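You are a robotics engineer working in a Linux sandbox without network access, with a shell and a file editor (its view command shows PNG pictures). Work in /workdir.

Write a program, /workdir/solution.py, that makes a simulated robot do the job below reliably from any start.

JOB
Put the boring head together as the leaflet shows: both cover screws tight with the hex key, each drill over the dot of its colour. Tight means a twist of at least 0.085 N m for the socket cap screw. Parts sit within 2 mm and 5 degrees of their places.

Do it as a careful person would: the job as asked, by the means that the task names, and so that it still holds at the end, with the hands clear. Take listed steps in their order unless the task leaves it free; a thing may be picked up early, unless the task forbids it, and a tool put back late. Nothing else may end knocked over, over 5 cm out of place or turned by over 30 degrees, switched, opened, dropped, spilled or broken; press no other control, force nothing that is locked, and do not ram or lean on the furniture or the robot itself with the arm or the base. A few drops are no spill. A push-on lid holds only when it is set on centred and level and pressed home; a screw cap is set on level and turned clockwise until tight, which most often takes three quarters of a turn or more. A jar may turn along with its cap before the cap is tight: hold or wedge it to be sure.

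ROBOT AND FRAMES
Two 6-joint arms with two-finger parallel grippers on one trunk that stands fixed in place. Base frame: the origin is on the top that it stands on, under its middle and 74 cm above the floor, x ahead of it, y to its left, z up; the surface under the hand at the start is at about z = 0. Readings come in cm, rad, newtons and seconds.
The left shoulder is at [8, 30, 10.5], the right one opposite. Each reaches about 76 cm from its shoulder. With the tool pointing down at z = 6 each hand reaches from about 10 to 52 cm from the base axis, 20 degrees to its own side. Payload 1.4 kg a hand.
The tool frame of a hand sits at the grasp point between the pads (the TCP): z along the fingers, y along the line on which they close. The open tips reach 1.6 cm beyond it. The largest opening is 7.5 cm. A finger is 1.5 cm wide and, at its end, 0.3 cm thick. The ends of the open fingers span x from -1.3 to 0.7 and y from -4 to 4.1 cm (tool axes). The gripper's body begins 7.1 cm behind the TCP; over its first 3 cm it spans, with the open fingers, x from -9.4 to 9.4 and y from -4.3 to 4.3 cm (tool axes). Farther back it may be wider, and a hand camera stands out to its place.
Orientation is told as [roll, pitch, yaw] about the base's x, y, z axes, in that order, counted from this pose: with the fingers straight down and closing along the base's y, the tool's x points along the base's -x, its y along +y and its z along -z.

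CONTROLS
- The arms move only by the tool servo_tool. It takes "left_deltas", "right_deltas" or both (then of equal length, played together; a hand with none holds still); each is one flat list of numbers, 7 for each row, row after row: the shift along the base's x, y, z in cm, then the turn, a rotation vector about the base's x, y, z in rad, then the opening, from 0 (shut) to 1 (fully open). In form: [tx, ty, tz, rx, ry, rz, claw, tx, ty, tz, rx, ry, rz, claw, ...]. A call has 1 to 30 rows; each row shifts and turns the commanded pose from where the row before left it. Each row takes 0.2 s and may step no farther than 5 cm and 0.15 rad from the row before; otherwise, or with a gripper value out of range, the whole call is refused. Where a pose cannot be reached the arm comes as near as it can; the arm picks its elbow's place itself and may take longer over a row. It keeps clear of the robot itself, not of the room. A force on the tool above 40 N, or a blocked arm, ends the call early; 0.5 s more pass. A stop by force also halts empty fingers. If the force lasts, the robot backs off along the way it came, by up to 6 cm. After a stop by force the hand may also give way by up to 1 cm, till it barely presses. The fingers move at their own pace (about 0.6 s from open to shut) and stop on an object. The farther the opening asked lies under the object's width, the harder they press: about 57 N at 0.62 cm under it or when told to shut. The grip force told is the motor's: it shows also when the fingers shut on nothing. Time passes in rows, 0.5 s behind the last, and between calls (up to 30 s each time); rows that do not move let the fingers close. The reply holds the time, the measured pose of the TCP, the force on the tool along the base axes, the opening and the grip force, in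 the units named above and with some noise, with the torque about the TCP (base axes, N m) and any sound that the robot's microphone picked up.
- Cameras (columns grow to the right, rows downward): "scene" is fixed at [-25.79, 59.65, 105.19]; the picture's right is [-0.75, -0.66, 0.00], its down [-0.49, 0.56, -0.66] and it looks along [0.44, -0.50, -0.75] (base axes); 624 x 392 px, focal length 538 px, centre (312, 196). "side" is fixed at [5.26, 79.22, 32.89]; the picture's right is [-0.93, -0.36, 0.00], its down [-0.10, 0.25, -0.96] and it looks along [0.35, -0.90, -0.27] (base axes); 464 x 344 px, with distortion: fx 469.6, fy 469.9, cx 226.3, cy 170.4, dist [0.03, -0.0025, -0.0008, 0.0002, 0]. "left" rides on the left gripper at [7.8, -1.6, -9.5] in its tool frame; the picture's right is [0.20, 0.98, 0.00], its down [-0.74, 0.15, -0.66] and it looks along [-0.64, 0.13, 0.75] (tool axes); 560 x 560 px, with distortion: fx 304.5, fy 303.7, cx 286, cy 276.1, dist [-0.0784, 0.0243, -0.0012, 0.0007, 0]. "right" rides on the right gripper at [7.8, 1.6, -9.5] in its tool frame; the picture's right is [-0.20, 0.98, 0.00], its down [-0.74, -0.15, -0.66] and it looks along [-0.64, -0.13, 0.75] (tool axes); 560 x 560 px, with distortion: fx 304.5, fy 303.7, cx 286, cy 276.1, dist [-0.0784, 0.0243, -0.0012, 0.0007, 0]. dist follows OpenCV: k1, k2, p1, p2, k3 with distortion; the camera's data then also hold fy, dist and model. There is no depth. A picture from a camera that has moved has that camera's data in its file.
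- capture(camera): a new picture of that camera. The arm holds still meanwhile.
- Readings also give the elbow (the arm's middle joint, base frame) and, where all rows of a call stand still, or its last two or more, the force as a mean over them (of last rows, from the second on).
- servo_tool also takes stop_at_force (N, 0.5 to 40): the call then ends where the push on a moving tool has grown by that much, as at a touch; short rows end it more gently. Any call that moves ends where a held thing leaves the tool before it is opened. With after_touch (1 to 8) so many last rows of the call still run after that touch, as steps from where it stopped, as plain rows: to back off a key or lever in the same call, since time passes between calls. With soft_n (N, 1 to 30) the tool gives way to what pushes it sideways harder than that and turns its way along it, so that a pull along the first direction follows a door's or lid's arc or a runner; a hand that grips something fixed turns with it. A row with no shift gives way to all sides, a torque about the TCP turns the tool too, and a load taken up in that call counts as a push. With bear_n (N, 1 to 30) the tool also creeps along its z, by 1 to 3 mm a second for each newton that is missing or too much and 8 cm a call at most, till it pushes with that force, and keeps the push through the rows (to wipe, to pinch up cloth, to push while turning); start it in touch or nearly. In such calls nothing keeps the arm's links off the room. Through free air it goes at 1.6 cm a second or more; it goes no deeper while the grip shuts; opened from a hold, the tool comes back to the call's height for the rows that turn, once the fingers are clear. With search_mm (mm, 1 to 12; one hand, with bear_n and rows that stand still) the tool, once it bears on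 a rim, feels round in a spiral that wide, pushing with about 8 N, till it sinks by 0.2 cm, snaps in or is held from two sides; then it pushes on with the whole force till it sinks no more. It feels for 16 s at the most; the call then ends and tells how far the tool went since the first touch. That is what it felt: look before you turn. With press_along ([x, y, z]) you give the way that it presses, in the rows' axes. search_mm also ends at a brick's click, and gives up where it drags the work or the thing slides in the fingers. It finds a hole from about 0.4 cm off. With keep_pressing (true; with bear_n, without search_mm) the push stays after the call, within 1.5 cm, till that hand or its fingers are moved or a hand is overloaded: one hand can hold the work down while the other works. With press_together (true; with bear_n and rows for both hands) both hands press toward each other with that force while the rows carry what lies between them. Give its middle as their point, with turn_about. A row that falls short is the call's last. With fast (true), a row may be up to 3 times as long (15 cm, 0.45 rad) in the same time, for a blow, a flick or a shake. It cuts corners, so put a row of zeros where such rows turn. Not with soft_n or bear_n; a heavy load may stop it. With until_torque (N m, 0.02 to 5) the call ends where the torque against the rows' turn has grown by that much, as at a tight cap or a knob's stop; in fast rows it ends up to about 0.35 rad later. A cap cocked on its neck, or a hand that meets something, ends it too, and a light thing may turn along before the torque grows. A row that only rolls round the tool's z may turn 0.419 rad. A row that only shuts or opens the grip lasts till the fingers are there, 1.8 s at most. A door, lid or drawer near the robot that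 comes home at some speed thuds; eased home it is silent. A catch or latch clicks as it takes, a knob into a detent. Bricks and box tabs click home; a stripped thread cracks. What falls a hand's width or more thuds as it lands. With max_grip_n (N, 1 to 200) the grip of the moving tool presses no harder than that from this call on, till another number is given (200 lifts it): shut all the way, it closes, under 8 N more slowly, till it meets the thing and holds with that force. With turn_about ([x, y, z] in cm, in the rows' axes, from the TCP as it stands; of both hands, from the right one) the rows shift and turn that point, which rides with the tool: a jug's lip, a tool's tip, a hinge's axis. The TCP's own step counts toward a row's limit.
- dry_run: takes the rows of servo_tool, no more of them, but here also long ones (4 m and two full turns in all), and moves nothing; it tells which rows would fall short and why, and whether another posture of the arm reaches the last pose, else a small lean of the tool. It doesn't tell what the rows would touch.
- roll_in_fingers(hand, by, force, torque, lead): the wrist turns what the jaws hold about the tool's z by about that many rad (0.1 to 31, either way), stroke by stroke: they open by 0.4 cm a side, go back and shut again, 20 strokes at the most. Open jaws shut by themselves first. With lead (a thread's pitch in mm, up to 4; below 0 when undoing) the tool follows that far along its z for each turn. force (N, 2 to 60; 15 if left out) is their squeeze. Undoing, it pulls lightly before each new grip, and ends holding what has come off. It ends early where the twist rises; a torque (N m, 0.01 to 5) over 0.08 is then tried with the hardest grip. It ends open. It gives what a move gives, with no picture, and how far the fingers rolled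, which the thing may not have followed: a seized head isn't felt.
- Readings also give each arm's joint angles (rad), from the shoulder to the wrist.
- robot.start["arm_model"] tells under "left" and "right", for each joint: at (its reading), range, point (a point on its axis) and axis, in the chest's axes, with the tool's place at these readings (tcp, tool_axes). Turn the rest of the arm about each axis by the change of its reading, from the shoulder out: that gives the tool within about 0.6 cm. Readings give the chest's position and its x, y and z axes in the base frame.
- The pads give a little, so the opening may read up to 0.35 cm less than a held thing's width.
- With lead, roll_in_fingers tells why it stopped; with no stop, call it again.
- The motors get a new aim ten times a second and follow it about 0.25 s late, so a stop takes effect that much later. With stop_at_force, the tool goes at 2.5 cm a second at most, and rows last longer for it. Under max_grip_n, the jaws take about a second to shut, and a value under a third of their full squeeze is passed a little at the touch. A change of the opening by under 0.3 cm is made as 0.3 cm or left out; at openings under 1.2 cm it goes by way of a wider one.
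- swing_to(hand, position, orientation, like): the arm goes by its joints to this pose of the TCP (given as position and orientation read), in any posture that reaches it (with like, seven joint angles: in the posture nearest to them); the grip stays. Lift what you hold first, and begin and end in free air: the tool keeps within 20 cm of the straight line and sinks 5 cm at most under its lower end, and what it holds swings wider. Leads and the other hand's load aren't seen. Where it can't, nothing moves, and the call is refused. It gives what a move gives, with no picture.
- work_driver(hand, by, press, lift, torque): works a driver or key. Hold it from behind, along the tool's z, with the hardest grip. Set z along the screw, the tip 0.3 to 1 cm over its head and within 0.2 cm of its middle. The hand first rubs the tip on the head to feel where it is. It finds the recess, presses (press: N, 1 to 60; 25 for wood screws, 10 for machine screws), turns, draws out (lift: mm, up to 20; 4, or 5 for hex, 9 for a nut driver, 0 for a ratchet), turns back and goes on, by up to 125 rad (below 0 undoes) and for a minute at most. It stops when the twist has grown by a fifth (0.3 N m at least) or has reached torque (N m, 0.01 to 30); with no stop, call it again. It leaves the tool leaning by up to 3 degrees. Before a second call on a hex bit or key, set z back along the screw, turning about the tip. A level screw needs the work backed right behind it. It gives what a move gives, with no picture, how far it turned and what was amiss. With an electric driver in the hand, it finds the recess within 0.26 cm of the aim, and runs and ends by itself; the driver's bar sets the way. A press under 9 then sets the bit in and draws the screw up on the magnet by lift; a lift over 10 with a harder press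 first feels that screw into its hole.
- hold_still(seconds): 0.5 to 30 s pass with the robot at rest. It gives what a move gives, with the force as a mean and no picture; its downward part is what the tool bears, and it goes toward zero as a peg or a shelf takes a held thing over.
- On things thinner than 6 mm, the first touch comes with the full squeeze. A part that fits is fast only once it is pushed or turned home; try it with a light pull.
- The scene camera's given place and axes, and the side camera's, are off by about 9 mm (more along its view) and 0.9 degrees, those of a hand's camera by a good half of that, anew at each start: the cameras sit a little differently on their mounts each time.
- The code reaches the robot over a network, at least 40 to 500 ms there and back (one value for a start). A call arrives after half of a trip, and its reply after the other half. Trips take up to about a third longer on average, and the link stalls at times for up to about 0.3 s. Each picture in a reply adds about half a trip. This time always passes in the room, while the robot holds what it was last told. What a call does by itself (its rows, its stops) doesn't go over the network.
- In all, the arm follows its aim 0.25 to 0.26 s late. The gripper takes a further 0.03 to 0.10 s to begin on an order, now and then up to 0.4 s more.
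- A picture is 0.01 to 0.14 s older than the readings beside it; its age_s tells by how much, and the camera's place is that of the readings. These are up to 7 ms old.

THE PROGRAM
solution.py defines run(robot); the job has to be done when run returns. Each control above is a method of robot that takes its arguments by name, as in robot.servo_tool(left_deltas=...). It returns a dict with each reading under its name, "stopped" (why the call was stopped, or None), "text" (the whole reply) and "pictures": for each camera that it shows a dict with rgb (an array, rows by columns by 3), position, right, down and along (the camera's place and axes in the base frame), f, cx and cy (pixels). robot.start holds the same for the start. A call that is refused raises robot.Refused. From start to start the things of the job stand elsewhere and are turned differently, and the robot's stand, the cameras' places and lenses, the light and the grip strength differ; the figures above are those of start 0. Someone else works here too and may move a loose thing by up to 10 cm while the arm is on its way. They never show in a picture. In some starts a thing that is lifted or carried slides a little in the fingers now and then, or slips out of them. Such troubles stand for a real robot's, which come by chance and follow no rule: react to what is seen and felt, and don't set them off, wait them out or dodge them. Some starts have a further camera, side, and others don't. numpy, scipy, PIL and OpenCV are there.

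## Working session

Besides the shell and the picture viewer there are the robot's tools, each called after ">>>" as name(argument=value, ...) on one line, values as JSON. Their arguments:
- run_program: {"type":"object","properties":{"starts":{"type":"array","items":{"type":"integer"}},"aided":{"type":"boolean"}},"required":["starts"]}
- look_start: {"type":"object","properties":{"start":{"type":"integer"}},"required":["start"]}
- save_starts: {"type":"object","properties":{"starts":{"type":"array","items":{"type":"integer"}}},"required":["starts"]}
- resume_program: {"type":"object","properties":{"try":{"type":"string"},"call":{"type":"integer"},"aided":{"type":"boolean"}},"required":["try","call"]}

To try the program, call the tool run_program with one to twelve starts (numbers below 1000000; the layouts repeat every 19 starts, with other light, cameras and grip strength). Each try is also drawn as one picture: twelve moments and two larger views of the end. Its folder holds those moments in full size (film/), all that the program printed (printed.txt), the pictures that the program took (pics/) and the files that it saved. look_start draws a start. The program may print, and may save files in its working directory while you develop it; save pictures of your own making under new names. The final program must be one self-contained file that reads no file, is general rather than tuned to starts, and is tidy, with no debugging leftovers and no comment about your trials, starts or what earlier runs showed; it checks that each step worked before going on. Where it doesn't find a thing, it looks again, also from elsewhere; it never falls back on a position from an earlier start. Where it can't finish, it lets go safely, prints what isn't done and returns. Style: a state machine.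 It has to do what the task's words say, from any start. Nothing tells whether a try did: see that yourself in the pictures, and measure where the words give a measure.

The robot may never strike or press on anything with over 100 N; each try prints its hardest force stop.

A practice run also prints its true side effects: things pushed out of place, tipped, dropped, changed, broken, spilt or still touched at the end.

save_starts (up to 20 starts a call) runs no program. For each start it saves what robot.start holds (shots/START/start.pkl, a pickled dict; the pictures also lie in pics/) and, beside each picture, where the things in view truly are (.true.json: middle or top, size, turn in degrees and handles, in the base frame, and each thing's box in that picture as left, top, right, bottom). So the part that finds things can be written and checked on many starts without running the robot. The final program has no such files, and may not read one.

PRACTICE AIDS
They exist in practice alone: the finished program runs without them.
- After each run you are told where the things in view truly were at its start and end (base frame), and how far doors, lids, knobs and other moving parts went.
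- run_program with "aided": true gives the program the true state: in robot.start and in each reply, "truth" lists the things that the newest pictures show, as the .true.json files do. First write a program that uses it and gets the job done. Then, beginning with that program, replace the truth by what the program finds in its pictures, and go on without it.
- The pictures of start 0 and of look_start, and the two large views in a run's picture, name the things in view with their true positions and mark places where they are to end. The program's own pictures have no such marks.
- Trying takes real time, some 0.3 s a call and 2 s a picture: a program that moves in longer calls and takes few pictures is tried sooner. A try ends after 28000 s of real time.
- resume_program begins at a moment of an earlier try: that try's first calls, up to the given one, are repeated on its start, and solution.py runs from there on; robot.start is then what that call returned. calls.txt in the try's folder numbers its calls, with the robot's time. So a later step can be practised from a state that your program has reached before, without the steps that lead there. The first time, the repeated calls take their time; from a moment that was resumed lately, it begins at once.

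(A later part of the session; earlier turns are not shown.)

```bash
cd /workdir; cat src/g_bench.py
```

```text
# ---------------------------------------------------------------------------
# The bench: what is known of the things on it, kept up to date from every picture
# ---------------------------------------------------------------------------

SEARCH_X, SEARCH_Y = (-28.0, 24.0), (-54.0, 52.0)
PARKED = {"left": np.array([1.15, -0.1, 1.75, 1.1, 0.0, 0.0]), "right": np.array([-1.15, -0.1, 1.75, 1.1, 0.0, 0.0])}
LOOKOUTS = ((13, 17, 0.0), (20, 20, 0.25), (29, 19, 0.35), (27, 15, 0.0), (38, 15, 0.25), (46, 15, 0.45))   # reach, height and lean of the tool


def is_searched(places):
    """Whether places lie on the part of the table around the mat, and not behind the leaflet."""
    x, y = places[..., 0], places[..., 1]
    return (x > SEARCH_X[0]) & (x < np.where(abs(y) < 24, 17, SEARCH_X[1])) & (y > SEARCH_Y[0]) & (y < SEARCH_Y[1])


def locate_kit(data):
    """The kit's frame in the base frame, from a picture of a fixed camera, or None."""
    picture, kit, cell, materials = Picture(data), kit_shape(np.eye(4)), 0.5, (MAT, WOOD, GREEN)
    ground = np.moveaxis(np.mgrid[-25:100:cell, -90:90:cell, 1.5:2], 0, -1)[:, :, 0]
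    pixels = picture.project(ground)
    seen = np.dstack([(picture.rate(pixels, m) > 0.3) & picture.shows(pixels, 0) for m in materials]).astype(np.float32)
    plan = np.moveaxis(np.mgrid[-24:24:cell, -50:50:cell, -999:-998], 0, -1)[:, :, 0]
    expected = kit.materials[kit.cast(1000 * UP, unit(plan.reshape(-1, 3)))[1]].reshape(plan.shape[:2])
    template = np.dstack([np.where(expected == m, 3.0 if m == GREEN else 1.0, -0.7) for m in materials]).astype(np.float32)
    middle, best = (plan.shape[1] / 2, plan.shape[0] / 2), (-math.inf, None)
    for yaw in np.arange(-0.45, 0.46, 0.05):
        turned = cv2.warpAffine(template, cv2.getRotationMatrix2D(middle, math.degrees(yaw), 1), plan.shape[1::-1])
        _, score, _, (col, row) = cv2.minMaxLoc(cv2.matchTemplate(seen, turned, cv2.TM_CCORR))
        best = max(best, (score, shift(*(ground[row, col] - plan[0, 0])[:2]) @ rz(yaw)), key=lambda pair: pair[0])
    T = best[1]
    fit = fit_edges(kit, T, spreads((1, 1, 0.6), (0.01, 0.01, 0.03)), T[:3, 3], picture, COVER.shape.placed(T @ COVER_STRIPS), (5, 3, 2, 1))
    return shift(*fit.pose[:2, 3]) @ rz(yaw_of(fit.pose)) if fit.support > 0.3 else None


def leaning(socket, axis):
    """The pose of the key as it stands loosely in a socket, along an axis."""
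    return socket.pose @ shift(z=socket.depth / 2) @ turn_onto(UP, axis) @ shift(z=-socket.depth / 2)


def at_rest(kind, T, spread, housing):
    """The poses of rest that a part near the pose T may be in, the nearest first, and the twists about its middle by which it may differ from them."""
    tilt, heading, middle = tilt_of(T), heading_of(T), apply(T, kind.middle)
    for seat in housing.seats[kind]:
        gap = difference(T, kind.aligned(seat.pose, T))
        if norm(gap[:2]) < 0.4 and -0.8 < gap[2] < seat.depth - 0.2 and norm(gap[3:]) < 0.15:
            return [shift(z=gap[2]) @ kind.aligned(seat.pose, T)], spreads((0.05, 0.05, 0.2), 0.015)
    for socket in kind.sockets:
        if kind is KEY and tilt < 0.45 and norm(socket.pose[:3, 3] - T[:3, 3]) < 1.0:
            freedom = spreads(0.02, (0.05, 0.05, 0.15))
            freedom[:3] += np.cross(freedom[3:].T, kind.middle - UP * socket.depth / 2).T
            axes = [T[:3, 2], UP, *(rz(np.arange(0, 2 * math.pi, math.pi / 4)) @ ry(KEY_PLAY / socket.depth))[:, :3, 2]]
            return [leaning(socket, axis) @ rz(yaw_of(turn_onto(T[:3, 2], UP) @ T)) for axis in axes], freedom
        if kind.is_round and tilt < 0.2 and norm(apply(socket.pose, kind.middle) - middle) < 0.45:
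            return [socket.pose], spreads((0.08, 0.08, 0.03), 0.025)
    for level in (0, MAT_TOP):
        rest = kind.resting(min(kind.tilts, key=lambda t: abs(t - tilt)), heading, (*middle[:2], level))
        if kind.is_round and angle(rest[:3, 2], T[:3, 2]) < 0.2 and abs(apply(rest, kind.middle)[2] - middle[2]) < 0.3:
            return [rest], spreads((spread, spread, 0.02), (0.01, 0.01, 0.6 * spread), rz(heading))
    return [T], spreads((spread, spread, 0.15), (0.02, 0.02, 0.08) if kind is COVER else (0.1, 0.12, 0.2), rz(heading))


def fit_resting(kind, T, spread, housing, picture, others, sigmas):
    (guesses, freedom), fits = at_rest(kind, T, spread, housing), []
    for guess in guesses:
        fits.append(fit_edges(kind.shape, guess, freedom, apply(guess, kind.middle), picture, others, sigmas))
        if fits[0].support > 0.75 or fits[0].count < 12:
            break
    return max(fits, key=lambda fit: fit.found * fit.support)


class Spotter:
    """Finds parts in a picture where the known things don't explain its colours."""

    def __init__(self, picture, housing, fixtures, parts):
        self.picture, self.housing, self.known = picture, housing, fixtures + parts
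        self.tops = Shape([solid for solid in self.known if not solid[0] and solid[3] != UNKNOWN])
        backdrop = picture.likelihood[[MAT, WOOD, WHITE]].max(0) + 0.03
        self.evidence = {m: np.log((picture.likelihood[m] + 0.03) / backdrop).clip(-0.4 if m in (STEEL, HOLE) else -1.5, 1.5)
                         for m in (BRASS, RED, BLACK, YELLOW, STEEL, HOLE)}
        self.free = np.ones(picture.sight.shape, np.uint8)
        for solid in fixtures:
            if solid[3] == WOOD and solid[2].max() < BACKDROP_SIZE:
                self.paint(Shape([solid]).outline, 0)
                self.paint(Shape([solid]).outline * (1, 1, 0) + UP * (solid[1][2, 3] + solid[2][2]), 1, 0)
        self.cover_up([solid for solid in self.known if solid[3] not in (MAT, WOOD, UNKNOWN)])
        self.free[picture.sight < FAR] = 0

    def paint(self, points, value, rim=4):
        points = points[apply(inv(self.picture.pose), points)[:, 2] > 1]
        if len(points):
            hull = cv2.convexHull(np.rint(self.picture.project(points)).astype(np.int32))
            cv2.fillConvexPoly(self.free, hull, value)
            cv2.polylines(self.free, [hull], True, 0, max(rim, 1))

    def cover_up(self, solids):
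        for solid in solids:
            self.paint(Shape([solid]).outline, 0)

    def blobs(self, mask, least, most):
        """The middles and masks of the unexplained patches on the bench whose area is within limits, the largest first."""
        mask = cv2.morphologyEx(mask.astype(np.uint8) * self.free, cv2.MORPH_CLOSE, np.ones((3, 3)))
        _, labels, stats, centres = cv2.connectedComponentsWithStats(mask)
        places = self.picture.on_plane(centres[1:], 3.5)
        distances = norm(places - self.picture.eye)
        areas = stats[1:, cv2.CC_STAT_AREA] * (distances / self.picture.f) ** 2
        good = (areas > least) & (areas < most) & (distances < 55) & is_searched(places)
        return [(centres[k + 1], labels == k + 1) for k in np.argsort(-areas * good)[:12] if good[k]]

    def resting(self, kind, pixel):
        """The poses on a top in which a part would show its colour at a pixel."""
        for tilt in kind.tilts:
            upright = kind.resting(tilt, 0, (0, 0, 0))
            place = self.picture.on_plane(pixel, apply(upright, kind.mark)[2] + MAT_TOP)
            for level in set(self.tops.heights(place + 0.7 * np.vstack([np.eye(3)[:2], -np.eye(3)[:2]])).round(1)):
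                for heading in np.arange(0, 2 * math.pi, math.pi / 8) if 0 < tilt < math.pi else (0.0,):
                    mark = apply(rz(heading) @ upright, kind.mark)
                    yield shift_by(self.picture.on_plane(pixel, mark[2] + level) - mark) @ rz(heading) @ upright
        for socket in kind.sockets * (kind is KEY):
            axis = self.picture.on_plane(pixel, apply(socket.pose, kind.mark)[2]) - socket.pose[:3, 3]
            if angle(axis, UP) < 0.45:
                for T in (socket.pose, leaning(socket, axis)):
                    yield from T @ rz(np.arange(0, math.pi, math.pi / 12))

    def propped(self, kind, pixel):
        """The same for a part that leans on something: turned any way, and as far back as there is room for it."""
        known, eye, ray = Shape(self.known), self.picture.eye, self.picture.rays([pixel])
        depths = known.cast(eye, ray)[0] - np.arange(0, 7, 0.25)
        turns = rz(np.arange(0, 2 * math.pi, math.pi / 8))[:, None] @ ry(np.arange(0.35, 3, 0.35)) @ shift_by(-kind.mark)
        poses = shift_by(eye + depths[:, None] * ray) @ turns.reshape(-1, 1, 4, 4)
        has_room = known.distance(apply(poses, kind.shape.skin), 0.2).min(-1) > -0.08
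        return [row[free.argmax()] for row, free in zip(poses, has_room) if free.any() and depths[0] < 36]

    def rate(self, kind, T, play):
        """How much of the picture a part explains at the best of a few small shifts, and that pose.

        It is 0 unless the part shows its colour and what is around it doesn't.
        """
        picture, shape = self.picture, Shape(kind.shape.placed(T))
        pixels = picture.project(apply(T, kind.shape.outline))
        if picture.shows(pixels, FAR / 2).mean() < 0.8:
            return 0.0, T
        spacing = max(1.2, math.sqrt(np.prod(np.ptp(pixels, axis=0)) / 400))
        low, high = pixels.min(0) - 4 * spacing, pixels.max(0) + 4 * spacing
        grid = np.moveaxis(np.mgrid[low[0]:high[0]:spacing, low[1]:high[1]:spacing], 0, -1)
        materials = shape.materials[shape.cast(picture.eye, picture.rays(grid.reshape(-1, 2)))[1]].reshape(grid.shape[:2])
        inside = (materials != UNKNOWN).astype(np.uint8)
        around = grid[cv2.dilate(inside, np.ones((7, 7))) > cv2.dilate(inside, np.ones((3, 3)))]
        grid, materials = grid[inside > 0], materials[inside > 0]
        shifts = np.mgrid[-3:4, -3:4, 0:1].reshape(3, -1).T * play / 3
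        moves = picture.project(apply(T, kind.middle) + shifts) - picture.project(apply(T, kind.middle))
        votes = np.zeros((len(moves), len(grid)))
        for material in set(materials):
            where = picture.index(grid[materials == material] + moves[:, None])
            votes[:, materials == material] = self.evidence[material][where] * self.free[where]
        best, where = votes.sum(1).argmax(), picture.index(around + moves[votes.sum(1).argmax()])
        shown = votes[best, materials == kind.colour].sum() > 0.45 * (materials == kind.colour).sum()
        alone = (self.evidence[kind.colour][where] > 0.3)[self.free[where] > 0].sum() < 0.2 * self.free[where].sum()
        return shown * alone * votes[best].sum() * spacing ** 2, shift_by(shifts[best]) @ T

    def confirm(self, rated, spread):
        """The part whose edges and colours fit best, out of rows of score, pose and kind; or None."""
        best, best_merit = None, 0
        top = sorted(rated, key=lambda row: -row[0])[:4]
        for score, T, kind in top:
            if score > 0.75 * top[0][0] > 0:
                fit = fit_resting(kind, T, spread, self.housing, self.picture, self.known, (3, 1.5, 1))
                merit = fit.support * score * (1.15 if abs(tilt_of(fit.pose) - kind.tilts[0]) < 0.3 else 1)
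                has_room = spread < 0.2 or kind is KEY or Shape(self.known).distance(apply(fit.pose, kind.shape.outline), 1).min() > -0.25
                is_clear = fit.is_good and fit.count >= 20 and fit.support > (0.68 if kind.colour == BLACK else 0.58)     # shadows are black too
                if is_clear and fit.strain < 4 and has_room and is_searched(apply(fit.pose, kind.middle)) and merit > best_merit:
                    best, best_merit = Part(kind, fit.pose), merit
        return best and self.accept(best)

    def accept(self, part):
        part.update(part.pose, norm(part.middle - self.picture.eye), self.housing)
        self.known = self.known + part.solids
        self.cover_up(part.solids)
        return part

    def find_cover(self):
        """Tries the places where the cover may have been let go of, and large patches of bare metal."""
        picture, seat, fits = self.picture, self.housing.seats[COVER][0], []
        guesses = [COVER_STRIPS, seat.pose, shift(z=seat.depth) @ seat.pose]
        is_metal = picture.likelihood[[STEEL, WHITE]].max(0) > 0.1 + picture.likelihood[[MAT, WOOD]].max(0)
        ground = picture.on_plane(np.moveaxis(np.indices(is_metal.shape)[::-1], 0, -1), 2.5)
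        for _, patch in self.blobs(is_metal & is_searched(ground), 15, 250)[:3]:
            middle, sides, turn = cv2.minAreaRect(ground[patch][:, :2].astype(np.float32))
            guesses.append(shift(*middle, 1.7) @ rz(math.radians(turn + 90 * (sides[0] > sides[1]))))
        for T in guesses:
            middle = apply(T, COVER.middle)
            freedom = np.c_[spreads((1, 2.5, 0.3), (0.05, 0.25, 0.08), T), np.r_[2.5 * unit(picture.eye - middle), 0, 0, 0]]
            for start in (T, fit_colours(COVER.shape, T, freedom, middle, picture, self.known)):
                fits.append(fit_edges(COVER.shape, start, freedom / 3, middle, picture, self.known, (6, 3, 1.5, 1)))
        fits = [fit for fit in fits if fit.count > 120 and fit.support > 0.68
                and Shape(self.known).distance(apply(fit.pose, COVER.shape.outline), 1).min() > -0.4]
        return fits and self.accept(Part(COVER, max(fits, key=lambda fit: fit.found * fit.support ** 2).pose))

    def parts(self, missed):
        """The parts that show anew. For the kinds that are missed, it also tries the poses that only a fall leads to."""
        found = [self.find_cover()] if COVER in missed else []
        found += [self.confirm([(*self.rate(kind, socket.pose, 0.15), kind)], 0.1) for kind in KINDS if kind.is_round for socket in kind.sockets
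                  if norm(socket.pose[:3, 3] - self.picture.eye) < 50
                  and abs(Shape(self.known).distance(apply(socket.pose, kind.middle + UP * 0.7), 1)) > 0.5]
        for colour in (BRASS, YELLOW, RED, BLACK):
            for pixel, patch in self.blobs((self.evidence[colour] > 0.9) & (self.picture.likelihood[colour] > 0.15), 0.25, 30):
                for guesses, kinds in ((self.resting, KINDS), (self.propped, missed)):
                    if self.free[patch].mean() > 0.5:
                        found.append(self.confirm([(*self.rate(kind, T, 0.3 * kind.grips[0].width + 0.2), kind) for kind in kinds
                                                   if kind.colour == colour for T in guesses(kind, pixel)], 0.25))
        return [part for part in found if part]


class Bench:
    def __init__(self, robot, kit_in_base):
        self.hands = [Hand(robot, name, kit_in_base) for name in ("left", "right")]
        self.surroundings = LEAFLET + Shape(ROBOT_FEET).placed(inv(kit_in_base))
        self.housing = Housing()
        self.parts = [Part(COVER, COVER_STRIPS)]
        self.midway = inv(kit_in_base)[1, 3]    # the y between the two arms
        self.redness = np.zeros(len(DOTS))
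        self.surveyed = False
        self.empty_grasps = []      # where the fingers have shut on nothing
        self.sample = Picture(robot.start["pictures"]["left"])      # stands for pictures that are not taken yet
        self.sample.pose = self.hands[0].calibration.mount
        hide_behind_gripper(self.sample, FULL_OPENING)
        self.cells = np.mgrid[SEARCH_X[0]:SEARCH_X[1]:2, SEARCH_Y[0]:SEARCH_Y[1]:2].reshape(2, -1).T
        self.cells = np.c_[self.cells, Shape(BOARD.solids + HOUSING.solids + self.solids()).heights(self.cells) + 0.4]
        self.unseen = np.zeros(len(self.cells))     # how much it is worth to look at each cell
        self.suspect_everywhere()

    @property
    def fixtures(self):
        return BOARD.solids + self.housing.solids + self.surroundings

    @property
    def holder(self):
        return next((hand for hand in self.hands if hand.held), None)

    @property
    def unread_dots(self):
        return (abs(self.redness) < 1.0) | ((self.redness > 0).sum() != RED_DRILL.count)

    def loose(self, kind):
        return [part for part in self.parts if part.kind is kind and not part.seat]

    def seated(self, seat):
        return next((part for part in self.parts if part.seat is seat), None)

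    def lacks(self, kind):
        parts = self.parts + [hand.held for hand in self.hands if hand.held]
        return sum(part.kind is kind for part in parts) < kind.count

    def is_fast(self, part):
        """Whether a seated part is kept in its place by its thread or by later parts."""
        later = {SPINDLE: COVER, COVER: SCREW}.get(part.kind)
        return part.tight or (part.seat and any(other.kind is later and other.seat for other in self.parts))

    def in_the_way(self, kind, place):
        """The loose parts that lie where a part has to go down into a place."""
        points = apply(shift(z=np.linspace(0, place.depth + 1, 5)) @ place.pose, kind.shape.outline)
        return [part for part in self.parts if not part.seat and Shape(part.solids).distance(points, 1).min() < 0.15]

    def solids(self, without=()):
        return [solid for part in self.parts if part not in without for solid in part.solids]

    def room(self, without=()):
        """Everything that a hand has to keep off. Loose parts get a skin, as they tip over at a touch."""
        solids = self.fixtures + ([] if self.surveyed else [box((-20, 17), (-45, 45), (0, 10.5), UNKNOWN)])
        for part in self.parts:
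            if part not in without:
                solids += [(is_round, frame, size + (0 if part.seat else 0.25), material)
                           for is_round, frame, size, material in part.solids if size.min() > 0.02]
        return Shape(solids)

    def stopovers(self, part):
        """Places at which a part can be left for a while: free sockets, and free spots of the mat."""
        kind, others = part.kind, Shape(self.solids([part]))
        for socket in kind.sockets:
            if others.distance(socket.pose[:3, 3] + UP * 1.5, 1) > 0.9:
                for yaw in np.arange(0, math.pi, math.pi / 6) if kind is KEY else (0,):
                    yield Place(socket.pose @ rz(yaw), socket.depth)
        for spot, space in self.free_spots(part, self.midway + np.array([-16, -8, 0, 8, 16])):
            for tilt in kind.stopover_tilts * (space > 2.5):
                for heading in np.arange(0, 2 * math.pi, math.pi / 4) if tilt else (0,):
                    yield Place(kind.resting(tilt, heading, spot))

    def free_spots(self, part, ys):
        """For each y, a spot near it on the near half of the mat that has room for a part, and how much room that is."""
        spots = np.mgrid[MAT_X[0] + 3:0, MAT_Y[0] + 3:MAT_Y[1] - 3, 2:3].reshape(3, -1).T
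        things = Shape([solid for solid in self.room([part]).solids if solid[2].max() < 30])
        space = things.distance(spots, 8)
        for y in ys:
            best = (np.minimum(space, 4.5 if part.kind.is_round else 8) - 0.15 * abs(spots[:, 1] - y)).argmax()
            yield (*spots[best, :2], MAT_TOP), float(space[best])

    def travel(self, hand, goal):
        """Takes a hand to joint angles by a clear way, after parking the other one."""
        for other in self.hands:
            if other is not hand:
                self.park(other)
        self.follow(hand, find_route(self.room(), hand, goal))

    def park(self, hand):
        if abs(hand.joints - PARKED[hand.name]).max() > 0.15:
            self.follow(hand, find_route(self.room(), hand, PARKED[hand.name]))

    def follow(self, hand, path):
        """The last stretch is a call of its own where it leads close to things: it starts from where the arm truly got."""
        gone = sweep(path)
        tight = clearance(self.room(), hand, path[-1:], hand.balls())[0] < BERTH
        for leg in np.split(path[1:], [np.searchsorted(gone[1:], gone[-1] - 3.5)] if tight else []):
            if len(leg) and hand.drive(leg):
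                raise Trouble(f"the {hand.name} hand met something on its way")

    def look(self, hand, is_touching=False):
        """Takes a picture and finds the camera's pose from the kit. An arm that touches something bends, so nothing is learnt from it."""
        picture, calibration = hand.capture(), hand.calibration
        expected = picture.pose = hand.pose @ calibration.mount
        covariance = calibration.uncertainty(hand.joints, hand.ways) + is_touching * spreads(0.05, 0.003) ** 2
        doubt = math.sqrt(np.trace(covariance[3:, 3:])) * picture.f
        kit, others = kit_shape(self.housing.pose), self.surroundings + self.solids()
        if hand.held:
            others += hand.held.kind.shape.placed(hand.pose @ hand.held.pose)
        if doubt > 6:
            T = fit_colours(kit, np.eye(4), np.linalg.cholesky(covariance), picture.eye, picture, others)
            picture.pose = inv(T) @ picture.pose

        def fit_camera(shape, hiding=()):
            return fit_edges(shape, np.eye(4), 2.5 * np.linalg.cholesky(covariance), picture.eye, picture, others + list(hiding),
                             (6, 3, 2, 1) if doubt > 2 else (2.5, 1.5, 1))

        fit = fit_camera(kit)
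        if doubt <= 6 and self.surveyed:
            pose = self.find_housing(picture, fit_camera(BOARD, self.housing.solids), others)
            if abs(apply(pose, DOTS) - apply(self.housing.pose, DOTS)).max() > 0.05:
                slid = fit_camera(kit_shape(pose))
                if slid.support > fit.support + 0.016:
                    fit = slid
                    self.move_housing(pose)
        picture.trusted = doubt < 4 and fit.count <= 200
        if fit.support > 0.55 and fit.count > (300 if doubt > 6 else 60):
            picture.pose, picture.trusted = inv(fit.pose) @ picture.pose, True
            if not is_touching:
                calibration.learn(hand.joints, hand.ways, picture.pose, fit.covariance)
        else:
            picture.pose = expected
        return picture

    def find_housing(self, picture, board, others):
        """The housing's pose on the board, given the fit of that to a picture. Where it doesn't show well, its pose as it was."""
        eye, others, guess = picture.eye, BOARD.placed(board.pose) + others, board.pose @ self.housing.pose
        slides = self.housing.slides(eye)
        freedom = np.c_[slides, np.linalg.cholesky(board.covariance)]
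        fit = fit_edges(HOUSING, guess, freedom, eye, picture, others, (8, 4, 2, 1))
        if fit.is_bad and fit.count > 150:
            guess = fit_colours(HOUSING, guess, 12 * slides, eye, picture, BOARD.solids)
            fit = fit_edges(HOUSING, guess, freedom, eye, picture, BOARD.solids, (8, 4, 2, 1))
        if fit.count < 150 or fit.support < 0.6 or np.trace(fit.doubts[:3, :3]) > 0.24 ** 2:
            return self.housing.pose
        pose = twisted(inv(board.pose) @ guess, slides @ fit.amounts[:3], eye)
        return shift(*pose[:2, 3]) @ rz(yaw_of(pose))

    def move_housing(self, pose):
        for part in self.parts:
            if part.seat:
                part.pose = pose @ inv(self.housing.pose) @ part.pose
        self.housing.pose = pose

    def take_stock(self, picture, in_hand=()):
        """Follows the parts that a picture should show, forgets those that are gone and adds new ones."""
        if not picture.trusted:
            return
        fixtures, doubted = self.fixtures + list(in_hand), {}
        for part in [part for part in self.parts if not self.is_fast(part)]:
            distance = norm(part.middle - picture.eye)
            fit = fit_resting(part.kind, part.pose, 0.4, self.housing, picture, fixtures + self.solids([part]), (4, 2, 1))
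            if part.seat:
                part.doubts = part.doubts + 1 if fit.is_bad and distance < 25 else part.doubts * (not fit.is_good)
                if part.doubts >= 3:
                    part.seat, doubted[part] = None, False
            elif fit.is_good and distance < max(part.seen_from * 1.1, 20):
                part.update(fit.pose, distance, self.housing)
            elif fit.count >= 20 and not fit.is_good:
                doubted[part] = fit.is_bad and distance < 40
        sure = [solid for part in self.parts if part not in doubted for solid in part.solids]
        missed = [kind for kind in KINDS if (self.surveyed and self.lacks(kind)) or any(part.kind is kind for part in doubted)]
        for found in Spotter(picture, self.housing, fixtures, sure).parts(missed):
            same = [part for part in doubted if part.kind.colour == found.kind.colour and norm(part.middle - found.middle) < 2.2]
            is_real = sum(norm(place - found.middle) < 0.7 for place in self.empty_grasps) < 2
            if is_real and all(doubted[part] or found.seen_from < 1.3 * part.seen_from for part in same):
                doubted.update((part, True) for part in same)
                self.parts.append(found)
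        for part in [part for part, gone in doubted.items() if gone]:
            self.parts.remove(part)
            self.suspect(part.middle)
        scene = Shape(fixtures + self.solids())
        clear = self.in_sight(picture, scene, self.cells)
        framed = picture.shows(picture.project(self.cells), FAR / 2)
        self.unseen *= 1 - np.where(clear, 0.85, 0.3 * framed) * self.view_quality(picture, self.cells)
        clear = self.dots_in_sight(picture, scene)
        pixels = picture.project(apply(self.housing.pose, DOTS[clear]))
        self.redness[clear] += picture.rate(pixels, RED) - picture.rate(pixels, BLACK)

    def suspect(self, place):
        """Makes the cells around a place worth a look again, as a part has got away from there."""
        self.unseen = np.maximum(self.unseen, 3 * np.exp(-norm(self.cells[:, :2] - place[:2]) / 7) * is_searched(self.cells))

    def suspect_everywhere(self):
        off_mat = np.maximum(abs(self.cells[:, :2] - (0, np.mean(MAT_Y))) - (MAT_X[1], np.ptp(MAT_Y) / 2), 0)
        self.unseen = np.maximum(self.unseen, np.exp(-norm(off_mat) / 4) * is_searched(self.cells) * np.where(self.cells[:, 2] > 1.5, 0.4, 1))

    @staticmethod
    def in_sight(picture, scene, points):
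        distance = norm(points - picture.eye)
        return picture.shows(picture.project(points), distance) & (scene.cast(picture.eye, unit(points - picture.eye))[0] > distance - 0.1)

    def dots_in_sight(self, picture, scene):
        dots = apply(self.housing.pose, DOTS)
        return self.in_sight(picture, scene, dots) & (unit(picture.eye - dots)[:, 0] < -0.25) & (norm(picture.eye - dots) < 45)

    @staticmethod
    def view_quality(picture, points):
        toward = picture.eye - points
        return np.interp(norm(toward), (35, 55), (1, 0)) * np.interp(unit(toward)[:, 2], (0.35, 0.6), (0, 1))

    def worth_for_search(self, picture):
        return self.unseen @ (self.view_quality(picture, self.cells) * picture.shows(picture.project(self.cells), FAR / 2))

    def worth_for_dots(self, picture):
        return (self.dots_in_sight(picture, Shape(self.solids())) & self.unread_dots).sum()

    def worth_for_check(self, picture):
        middles = np.array([part.middle for part in self.parts if not self.is_fast(part)])
        return np.interp(norm(middles - picture.eye), (23, 26), (1, 0)) @ picture.shows(picture.project(middles), FAR / 2)

    def best_lookout(self, hands, worth):
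        """The hand and the joint angles of the view that is worth most, for the least travel."""
        room, views = self.room(), []
        poses = np.array([rz(azimuth) @ shift(reach, 0, height - 10.5) @ ry(-lean) @ rz(roll) @ DOWN for reach, height, lean in LOOKOUTS
                          for azimuth in np.arange(-1.2, 1.21, 0.3) for roll in (-0.7, 0, 0.7)])
        for hand in hands:
            joints = inverse(poses)
            joints = joints[(joint_margin(joints) > JOINT_RESERVE) & (clearance(room, hand, joints, hand.balls()) >= BERTH - 0.2)]
            for q, T in zip(joints, hand.calibration.tool(joints)):
                self.sample.pose, travel = T @ hand.calibration.mount, abs(q - hand.joints).max()
                views.append((worth(self.sample) * (travel > 0.2) / (3 + travel), hand, q))
        return max(views, key=lambda view: view[0])[1:]
```

```bash
cd /workdir; cat src/h_carrying.py; cat src/e_hand.py
```

```text
# ---------------------------------------------------------------------------
# Taking a part up and setting it down
# ---------------------------------------------------------------------------

# Where a part is tried around a hole, one after another: along and across the camera's view, which shows the latter better
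TRIALS = [(0.0, 0.0)] * 3 + [(1.3 * r * math.cos(2.4 * k), 0.9 * r * math.sin(2.4 * k)) for k, r in enumerate(np.linspace(0.06, 0.2, 12))]
STRETCH = 0.8       # how far a part is sent below where it is: that makes the push when it is stopped
ARM_GIVE = 0.15     # how much too low it then reads
KEY_HOVER = 2.2     # over the mouth of a hole, which clears the head of a screw in it


def trial_offset(hand, number):
    view = (hand.pose @ hand.calibration.mount)[:3, 2]
    return apply(rz(math.atan2(view[1], view[0])), (*TRIALS[number % len(TRIALS)], 0))[:2]


def find_held(bench, hand, picture):
    """Refits the held part to a picture. Tells whether it is still between the fingers."""
    kind, tool = hand.held.kind, picture.pose @ inv(hand.calibration.mount)
    guess, others = tool @ hand.held.pose, bench.fixtures + bench.solids()
    pivot, downward = apply(guess, UP * hand.grip.height), np.r_[UP - tool[:3, 1] * tool[2, 1], 0, 0, 0]
    firm = fit_edges(kind.shape, guess, spreads(0.025, 0.008, tool), pivot, picture, others, (2, 1))
    slid = fit_edges(kind.shape, guess, np.c_[spreads((0.07, 0.04, 0.07), (0.012, 0.15, 0.012), tool), 0.4 * downward], pivot,
                     picture, others, (12, 6, 3, 1.5, 1))
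    fit = firm if firm.support > slid.support - 0.12 and firm.strain < 5 else slid
    if fit.support > 0.45:
        hand.held.pose = inv(tool) @ fit.pose
    return fit.support > 0.45


def look_at_held(bench, hand):
    picture = bench.look(hand)
    if not find_held(bench, hand, picture):
        raise Trouble(f"the {hand.held.kind.name} is not as it should be in the {hand.name} hand")
    return picture


def sink(hand, goal, deepest):
    """Lowers the held part stretch by stretch, to some depth under a pose at most. Tells how far over that pose it was stopped."""
    def height():
        return (hand.pose @ hand.held.pose)[2, 3] - goal[2, 3]

    while True:
        before = height()
        hand.move_to(shift(z=max(before - STRETCH, -deepest)) @ goal @ inv(hand.held.pose), step=0.4, touching=True)
        if height() > before - 0.35:
            return height() + ARM_GIVE


def range_by_touch(bench, hand, height, most):
    """A picture shows the ray on which the held part's foot is; that it bears on a top of known height tells where on that ray."""
    picture = bench.look(hand, is_touching=True)
    if picture.trusted and find_held(bench, hand, picture):
        tool = picture.pose @ inv(hand.calibration.mount)
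        pose = tool @ hand.held.pose
        error = (pose[:3, 3] - picture.eye) * (height - pose[2, 3]) / (pose[2, 3] - picture.eye[2])
        if norm(error) < most:
            fit = fit_edges(hand.held.kind.shape, shift_by(error) @ pose, spreads(0.002, 0.06 * norm(error) + 0.001, tool), pose[:3, 3] + error,
                            picture, bench.fixtures + bench.solids(), (6, 3, 1.5, 1))
            hand.held.pose = inv(tool) @ fit.pose


def range_key(bench, hand, mouth, aside):
    """The key is long, and may be far from where it seems: it is set down on the top beside a hole, and left hovering there."""
    across = unit(np.cross(UP, (hand.pose @ hand.calibration.mount)[:3, 2]))
    beside = shift_by(math.copysign(aside, -across @ mouth[:3, 3]) * across) @ mouth
    hand.settle(shift(z=KEY_HOVER) @ beside @ inv(hand.held.pose), 0.15, tries=2)
    height = sink(hand, beside, 2.4)
    hand.move_to(shift(z=height - ARM_GIVE - 0.2) @ beside @ inv(hand.held.pose), touching=True)
    range_by_touch(bench, hand, mouth[2, 3], 2.0)
    hand.move_to(shift(z=KEY_HOVER) @ beside @ inv(hand.held.pose))


def take_up(bench, part, carry):
    hand, grip, kind = carry.hand, carry.grip, part.kind

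    def tool(height):
        return shift(z=height) @ kind.aligned(part.pose, carry.take) @ inv(carry.hold)

    def check():
        before = part.middle
        bench.take_stock(bench.look(hand))
        if part not in bench.parts or part.seat or norm(part.middle - before) > 1.0:
            raise Trouble(f"the {kind.name} is not as it was")
        if np.isinf(Grasp(hand, grip, carry.hold[None]).costs(bench.room([part]), kind, kind.aligned(part.pose, carry.take)[None], -0.12)):
            raise Trouble(f"there is no room for the fingers at the {kind.name}")

    hand.open_to(grip.opening)
    bench.travel(hand, hand.joints_for(tool(kind.lift)))
    check()
    hand.settle(tool(kind.lift), 0.25, tries=2)
    hand.move_to(tool(0.3))
    check()
    hand.settle(tool(0), 0.1, tries=3)
    if norm(difference(hand.pose, tool(0))[:3]) > 0.35:
        raise Trouble(f"the fingers don't get down to the {kind.name}")
    hold = inv(hand.pose) @ kind.aligned(part.pose, carry.take)
    hand.open_to(0)
    bench.parts.remove(part)
    if not -0.4 < hand.width - grip.width < 0.25:
        trouble = Trouble(f"the fingers closed to {hand.width:.2f} cm on the {kind.name}")
        if hand.width < 0.15:
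            bench.empty_grasps.append(part.middle)
        hand.open_to(grip.opening)
        bench.suspect(part.middle)
        raise trouble
    pinched = apply(hold, UP * grip.height)     # the fingers centre the part and turn it square to their faces
    hold = twisted(hold, np.r_[0, -pinched[1], 0, rotvec(turn_onto(hold[:3, :3] @ carry.hold[1, :3], np.eye(3)[1]))], pinched)
    hand.held, hand.grip = Part(kind, hold), grip
    hand.rise(kind.lift)
    look_at_held(bench, hand)


def bring_over(bench, hand, place):
    """Brings the held part to just over a place, or over the mouth of its hole."""
    def tool(height):
        return shift(z=height) @ place.pose @ inv(hand.held.pose)

    kind = hand.held.kind
    bench.travel(hand, hand.joints_for(tool(max(kind.lift, place.depth + 0.8))))
    look_at_held(bench, hand)
    if np.isinf(Grasp(hand, hand.grip, hand.held.pose[None], is_made=True).costs(bench.room(), kind, place.pose[None], -0.12)):
        raise Trouble(f"the {kind.name} has slid in the fingers")
    hand.settle(tool(max(kind.lift, place.depth + 0.8)), 0.25, tries=2)
    hand.move_to(tool(place.depth + (KEY_HOVER if kind is KEY else 0.4)))
    look_at_held(bench, hand)


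class Insertion:
    """Puts the held part into a hole by touch. Positions count from the part's place."""

    def __init__(self, bench, hand, place):
        self.bench, self.hand, self.place = bench, hand, place
        self.spot = np.zeros(2)
        self.home = min(place.depth / 2, 0.45)      # a part that is stopped below this height is home

    def tool(self, height):
        return shift(*self.spot, height) @ self.place.pose @ inv(self.hand.held.pose)

    @property
    def position(self):
        return (self.hand.pose @ self.hand.held.pose)[:3, 3] - self.place.pose[:3, 3]

    def dip(self):
        return sink(self.hand, shift(*self.spot) @ self.place.pose, STRETCH)

    def run(self):
        """Dips the part at the hole's mouth, here and there, till it sinks in and goes home."""
        hand, depth, mouth = self.hand, self.place.depth, shift(z=self.place.depth) @ self.place.pose
        for number in range(len(TRIALS)):
            if hand.held.kind is KEY and number % 5 == 0:
                hand.move_to(self.tool(depth + KEY_HOVER))
                range_key(self.bench, hand, mouth, 0.9)
            self.spot = trial_offset(hand, number)
            hand.move_to(self.tool(depth + 0.3))
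            if number % 4 == 2:
                look_at_held(self.bench, hand)
            hand.settle(self.tool(depth + 0.3), 0.1, tries=1)
            height = self.dip()
            for wiggle in range(5):
                if self.home <= height < depth - 0.5:
                    hand.move_to(self.tool(height), touching=True)
                    self.spot = self.position[:2] + 0.1 * np.array([math.cos(2.5 * wiggle), math.sin(2.5 * wiggle)])
                    height = self.dip()
            hand.move_to(self.tool(self.position[2] - 0.2), touching=True)
            if height < self.home:
                return
            if number % 4 == 0 and height >= depth - 0.5:
                range_by_touch(self.bench, hand, mouth[2, 3], 0.45)
        hand.move_to(self.tool(depth + 0.5))
        raise Trouble(f"the {hand.held.kind.name} does not go in")


def set_down(hand, place):
    hand.move_to(shift(z=-0.2) @ place.pose @ inv(hand.held.pose), step=0.3, touching=True)


def let_go(bench, hand):
    """Opens the fingers, withdraws and looks at the part that was left."""
    part = Part(hand.held.kind, hand.pose @ hand.held.pose)
    hand.held = None
    hand.open_to(hand.grip.opening)
    bench.parts.append(part)
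    hand.rise(part.kind.lift)
    bench.take_stock(bench.look(hand))


def nudge(bench, part, push):
    """Pushes a part along stretch by stretch, and no farther than it goes easily."""
    hand, over = push.hand, shift(z=3.2) @ push.start
    hand.open_to(0)
    bench.travel(hand, hand.joints_for(over))
    bench.look(hand)
    hand.settle(over, 0.25, tries=2)
    hand.move_to(shift(z=0.3) @ push.start)
    hand.settle(push.start, 0.1, tries=2)
    along, gone = unit(push.way), 0.0
    while gone < norm(push.way) - 0.3:
        hand.move_to(shift_by((gone + STRETCH) * along) @ push.start, step=0.4, touching=True)
        before, gone = gone, (hand.pose - push.start)[:3, 3] @ along
        if gone < before + 0.15:
            break
    hand.move_to(shift_by((gone - 0.4) * along) @ push.start)
    hand.rise(5)
    hand.open_to(FULL_OPENING)
    bench.parts.remove(part)
    bench.suspect(part.middle + push.way)
    bench.take_stock(bench.look(hand))


def lay_down(bench, hand):
    """Lowers a part, however it sits in the fingers, till it meets a free spot of the mat, and lets go of it there."""
    kind = hand.held.kind
    spot, _ = next(bench.free_spots(hand.held, [bench.midway + (14 if hand.name == "left" else -14)]))
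    over = shift(*spot[:2], MAT_TOP + kind.length + 4) @ rz(math.pi / 2 * (kind is COVER)) @ DOWN
    options = hand.calibration.joints(over @ rz(np.array([0, math.pi])))
    bench.travel(hand, options[joint_margin(options).argmax()])
    over = hand.pose
    for depth in np.arange(0.5, over[2, 3] - MAT_TOP - 1.8, 0.5):
        if hand.slide(shift(z=-depth) @ over, touching=True) or hand.pose[2, 3] > over[2, 3] - depth + 0.3:
            break
    hand.held = None
    hand.open_to(FULL_OPENING if kind is COVER else hand.grip.opening + 1.5)
    hand.rise(kind.lift)
    bench.suspect(over[:3, 3])
    bench.take_stock(bench.look(hand))


# ---------------------------------------------------------------------------
# A hand: its readings, its moves and its camera
# ---------------------------------------------------------------------------

ROWS_PER_CALL = 30


class Trouble(Exception):
    """A step did not go as it should."""


class Hand:
    def __init__(self, robot, name, kit_in_base):
        self.robot, self.name = robot, name
        self.joints, self.ways = None, np.zeros(6)
        self.note(robot.start)
        self.aim = self.joints      # where the arm comes to rest on average, for what it has been told so far
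        self.claw = min(self.width / FULL_OPENING, 1.0)
        self.held, self.grip = None, None       # the part between the fingers, with its pose in the tool frame, and how they hold it
        picture = Picture(robot.start["pictures"][name])
        self.tint, self.mount_freedom, self.mount_fits = picture.tint, spreads(0.4, 0.007), 0
        picture.pose = inv(self.reading) @ picture.pose
        self.calibration = Calibration(inv(kit_in_base) @ SHOULDERS[name], picture.pose)
        self.find_fingers(picture)

    def note(self, reply):
        self.reply = reply
        roll, pitch, yaw = reply[self.name + "_orientation"]
        self.reading = shift_by(reply[self.name + "_position"]) @ rz(yaw) @ ry(pitch) @ rx(roll) @ DOWN
        joints = inverse(inv(SHOULDERS[self.name]) @ self.reading)
        if self.joints is not None:
            self.ways = np.clip(self.ways + (joints - self.joints) / 0.004, -1, 1)
        self.joints = joints
        self.width = reply[self.name + "_gripper_width"]

    @property
    def pose(self):
        return self.calibration.tool(self.joints, self.ways)

    @property
    def is_calibrated(self):
        return len(self.calibration.sights) >= 3

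    @property
    def has_lost_hold(self):
        return self.held is not None and self.width < self.grip.width / 2

    def send(self, steps, **options):
        rows = np.c_[steps, np.full(len(steps), self.claw)]
        self.note(self.robot.servo_tool(**{self.name + "_deltas": rows.ravel().tolist()}, **options))
        if self.reply["stopped"]:
            self.aim = self.joints
        if self.has_lost_hold:
            raise Trouble(f"the {self.held.kind.name} slipped out of the {self.name} hand")
        return self.reply["stopped"]

    def drive(self, path, step=3.5, turn=0.12, touching=False, **options):
        """Moves through a dense path of joint angles. Tells why it stopped, if it did.

        Each move ends a little off by chance, so a short one only counts in part toward where the arm is aimed.
        """
        path = np.vstack([self.aim, path])
        poses = forward(path)
        steps = difference(poses[1:], poses[:-1])
        progress = np.r_[0, np.cumsum(np.maximum(norm(steps[:, :3]) / step, norm(steps[:, 3:]) / turn) + 1e-9)]
        marks = np.linspace(0, progress[-1], math.ceil(progress[-1]) + 1)
        poses = forward(np.array([np.interp(marks, progress, column) for column in path.T]).T)
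        steps = difference(poses[1:], poses[:-1])
        for first in range(0, len(steps), ROWS_PER_CALL):
            if self.send(steps[first:first + ROWS_PER_CALL], **options):
                return self.reply["stopped"]
        trust = 0 if touching else np.interp(abs(path[-1] - path[0]).max(), (0.02, 0.5), (0.35, 1))
        self.aim = path[-1] + trust * (self.joints - path[-1])
        return None

    def joints_for(self, T):
        """The joint angles for a tool pose, which leans outward, about the foot of a held part, if the arm can't reach it otherwise."""
        outward = apply(rz(self.calibration.joints(T)[0]), (0, -1, 0))
        pivot = (T @ self.held.pose if self.held else T)[:3, 3]
        options = self.calibration.joints(twisted(T, np.linspace(0, 0.3, 31)[:, None] * np.r_[0, 0, 0, outward], pivot), self.ways)
        margins = np.minimum(joint_margin(options), 0.03)
        if margins.max() < -0.02:
            raise Trouble(f"the {self.name} arm is at the end of its reach")
        return options[np.argmax(margins - np.linspace(0, 0.03, 31))]

    def slide(self, target, step=2.0, **options):
        """Moves the tool along a straight line."""
        start = self.calibration.tool(self.aim, self.ways)
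        poses = twisted(start, np.linspace(0, 1, 9)[1:, None] * difference(target, start), start[:3, 3])
        return self.drive([self.joints_for(T) for T in poses], step, **options)

    def move_to(self, target, **options):
        if self.slide(target, **options):
            raise Trouble(f"the {self.name} hand was stopped")

    def settle(self, target, tolerance, tries=4):
        """Corrects the tool's pose until the TCP, or the foot of the held part, is where the target puts it."""
        target, point = self.calibration.tool(self.joints_for(target), self.ways), self.held.pose if self.held else np.eye(4)
        for _ in range(tries):
            gap = difference(target @ point, self.pose @ point)
            if norm(gap[:3] * (1, 1, 0.6)) < tolerance and norm(gap[3:]) < 0.02:
                return
            self.move_to(target)

    def rise(self, height):
        self.move_to(shift(z=height) @ self.pose)

    def open_to(self, width):
        self.claw = min(width / FULL_OPENING, 1.0)
        self.send(np.zeros((1, 6)))

    def balls(self, width=None):
        """Balls that cover the hand and what it holds, in the tool frame."""
        balls = gripper_balls(self.width if width is None else width, self.calibration.mount)
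        if self.held and width is None:
            points = apply(self.held.pose, self.held.kind.shape.outline[::3])
            balls = np.vstack([balls, np.c_[points, np.zeros(len(points))]])
        return balls

    def find_fingers(self, picture):
        """Refines the camera's place on the hand from the outline of the fingers."""
        sigmas = (16, 8, 4, 2, 1) if self.mount_fits == 0 else (2, 1)
        fit = fit_edges(FingerOutline(self.width), np.eye(4), self.mount_freedom, picture.eye, picture, sigmas=sigmas)
        if fit.support > 0.6:
            picture.pose = self.calibration.mount = inv(fit.pose) @ picture.pose
            self.mount_freedom = np.linalg.cholesky(fit.covariance + spreads(0.003, 0.0002) ** 2)
            self.mount_fits += 1

    def capture(self):
        """A new picture, with its pose in the tool frame."""
        picture = Picture(self.robot.capture(camera=self.name)["pictures"][self.name], self.tint)
        self.tint, picture.pose = picture.tint, self.calibration.mount
        if self.mount_fits < 6 and not self.held:
            self.find_fingers(picture)
        hide_behind_gripper(picture, self.width)
        return picture
```

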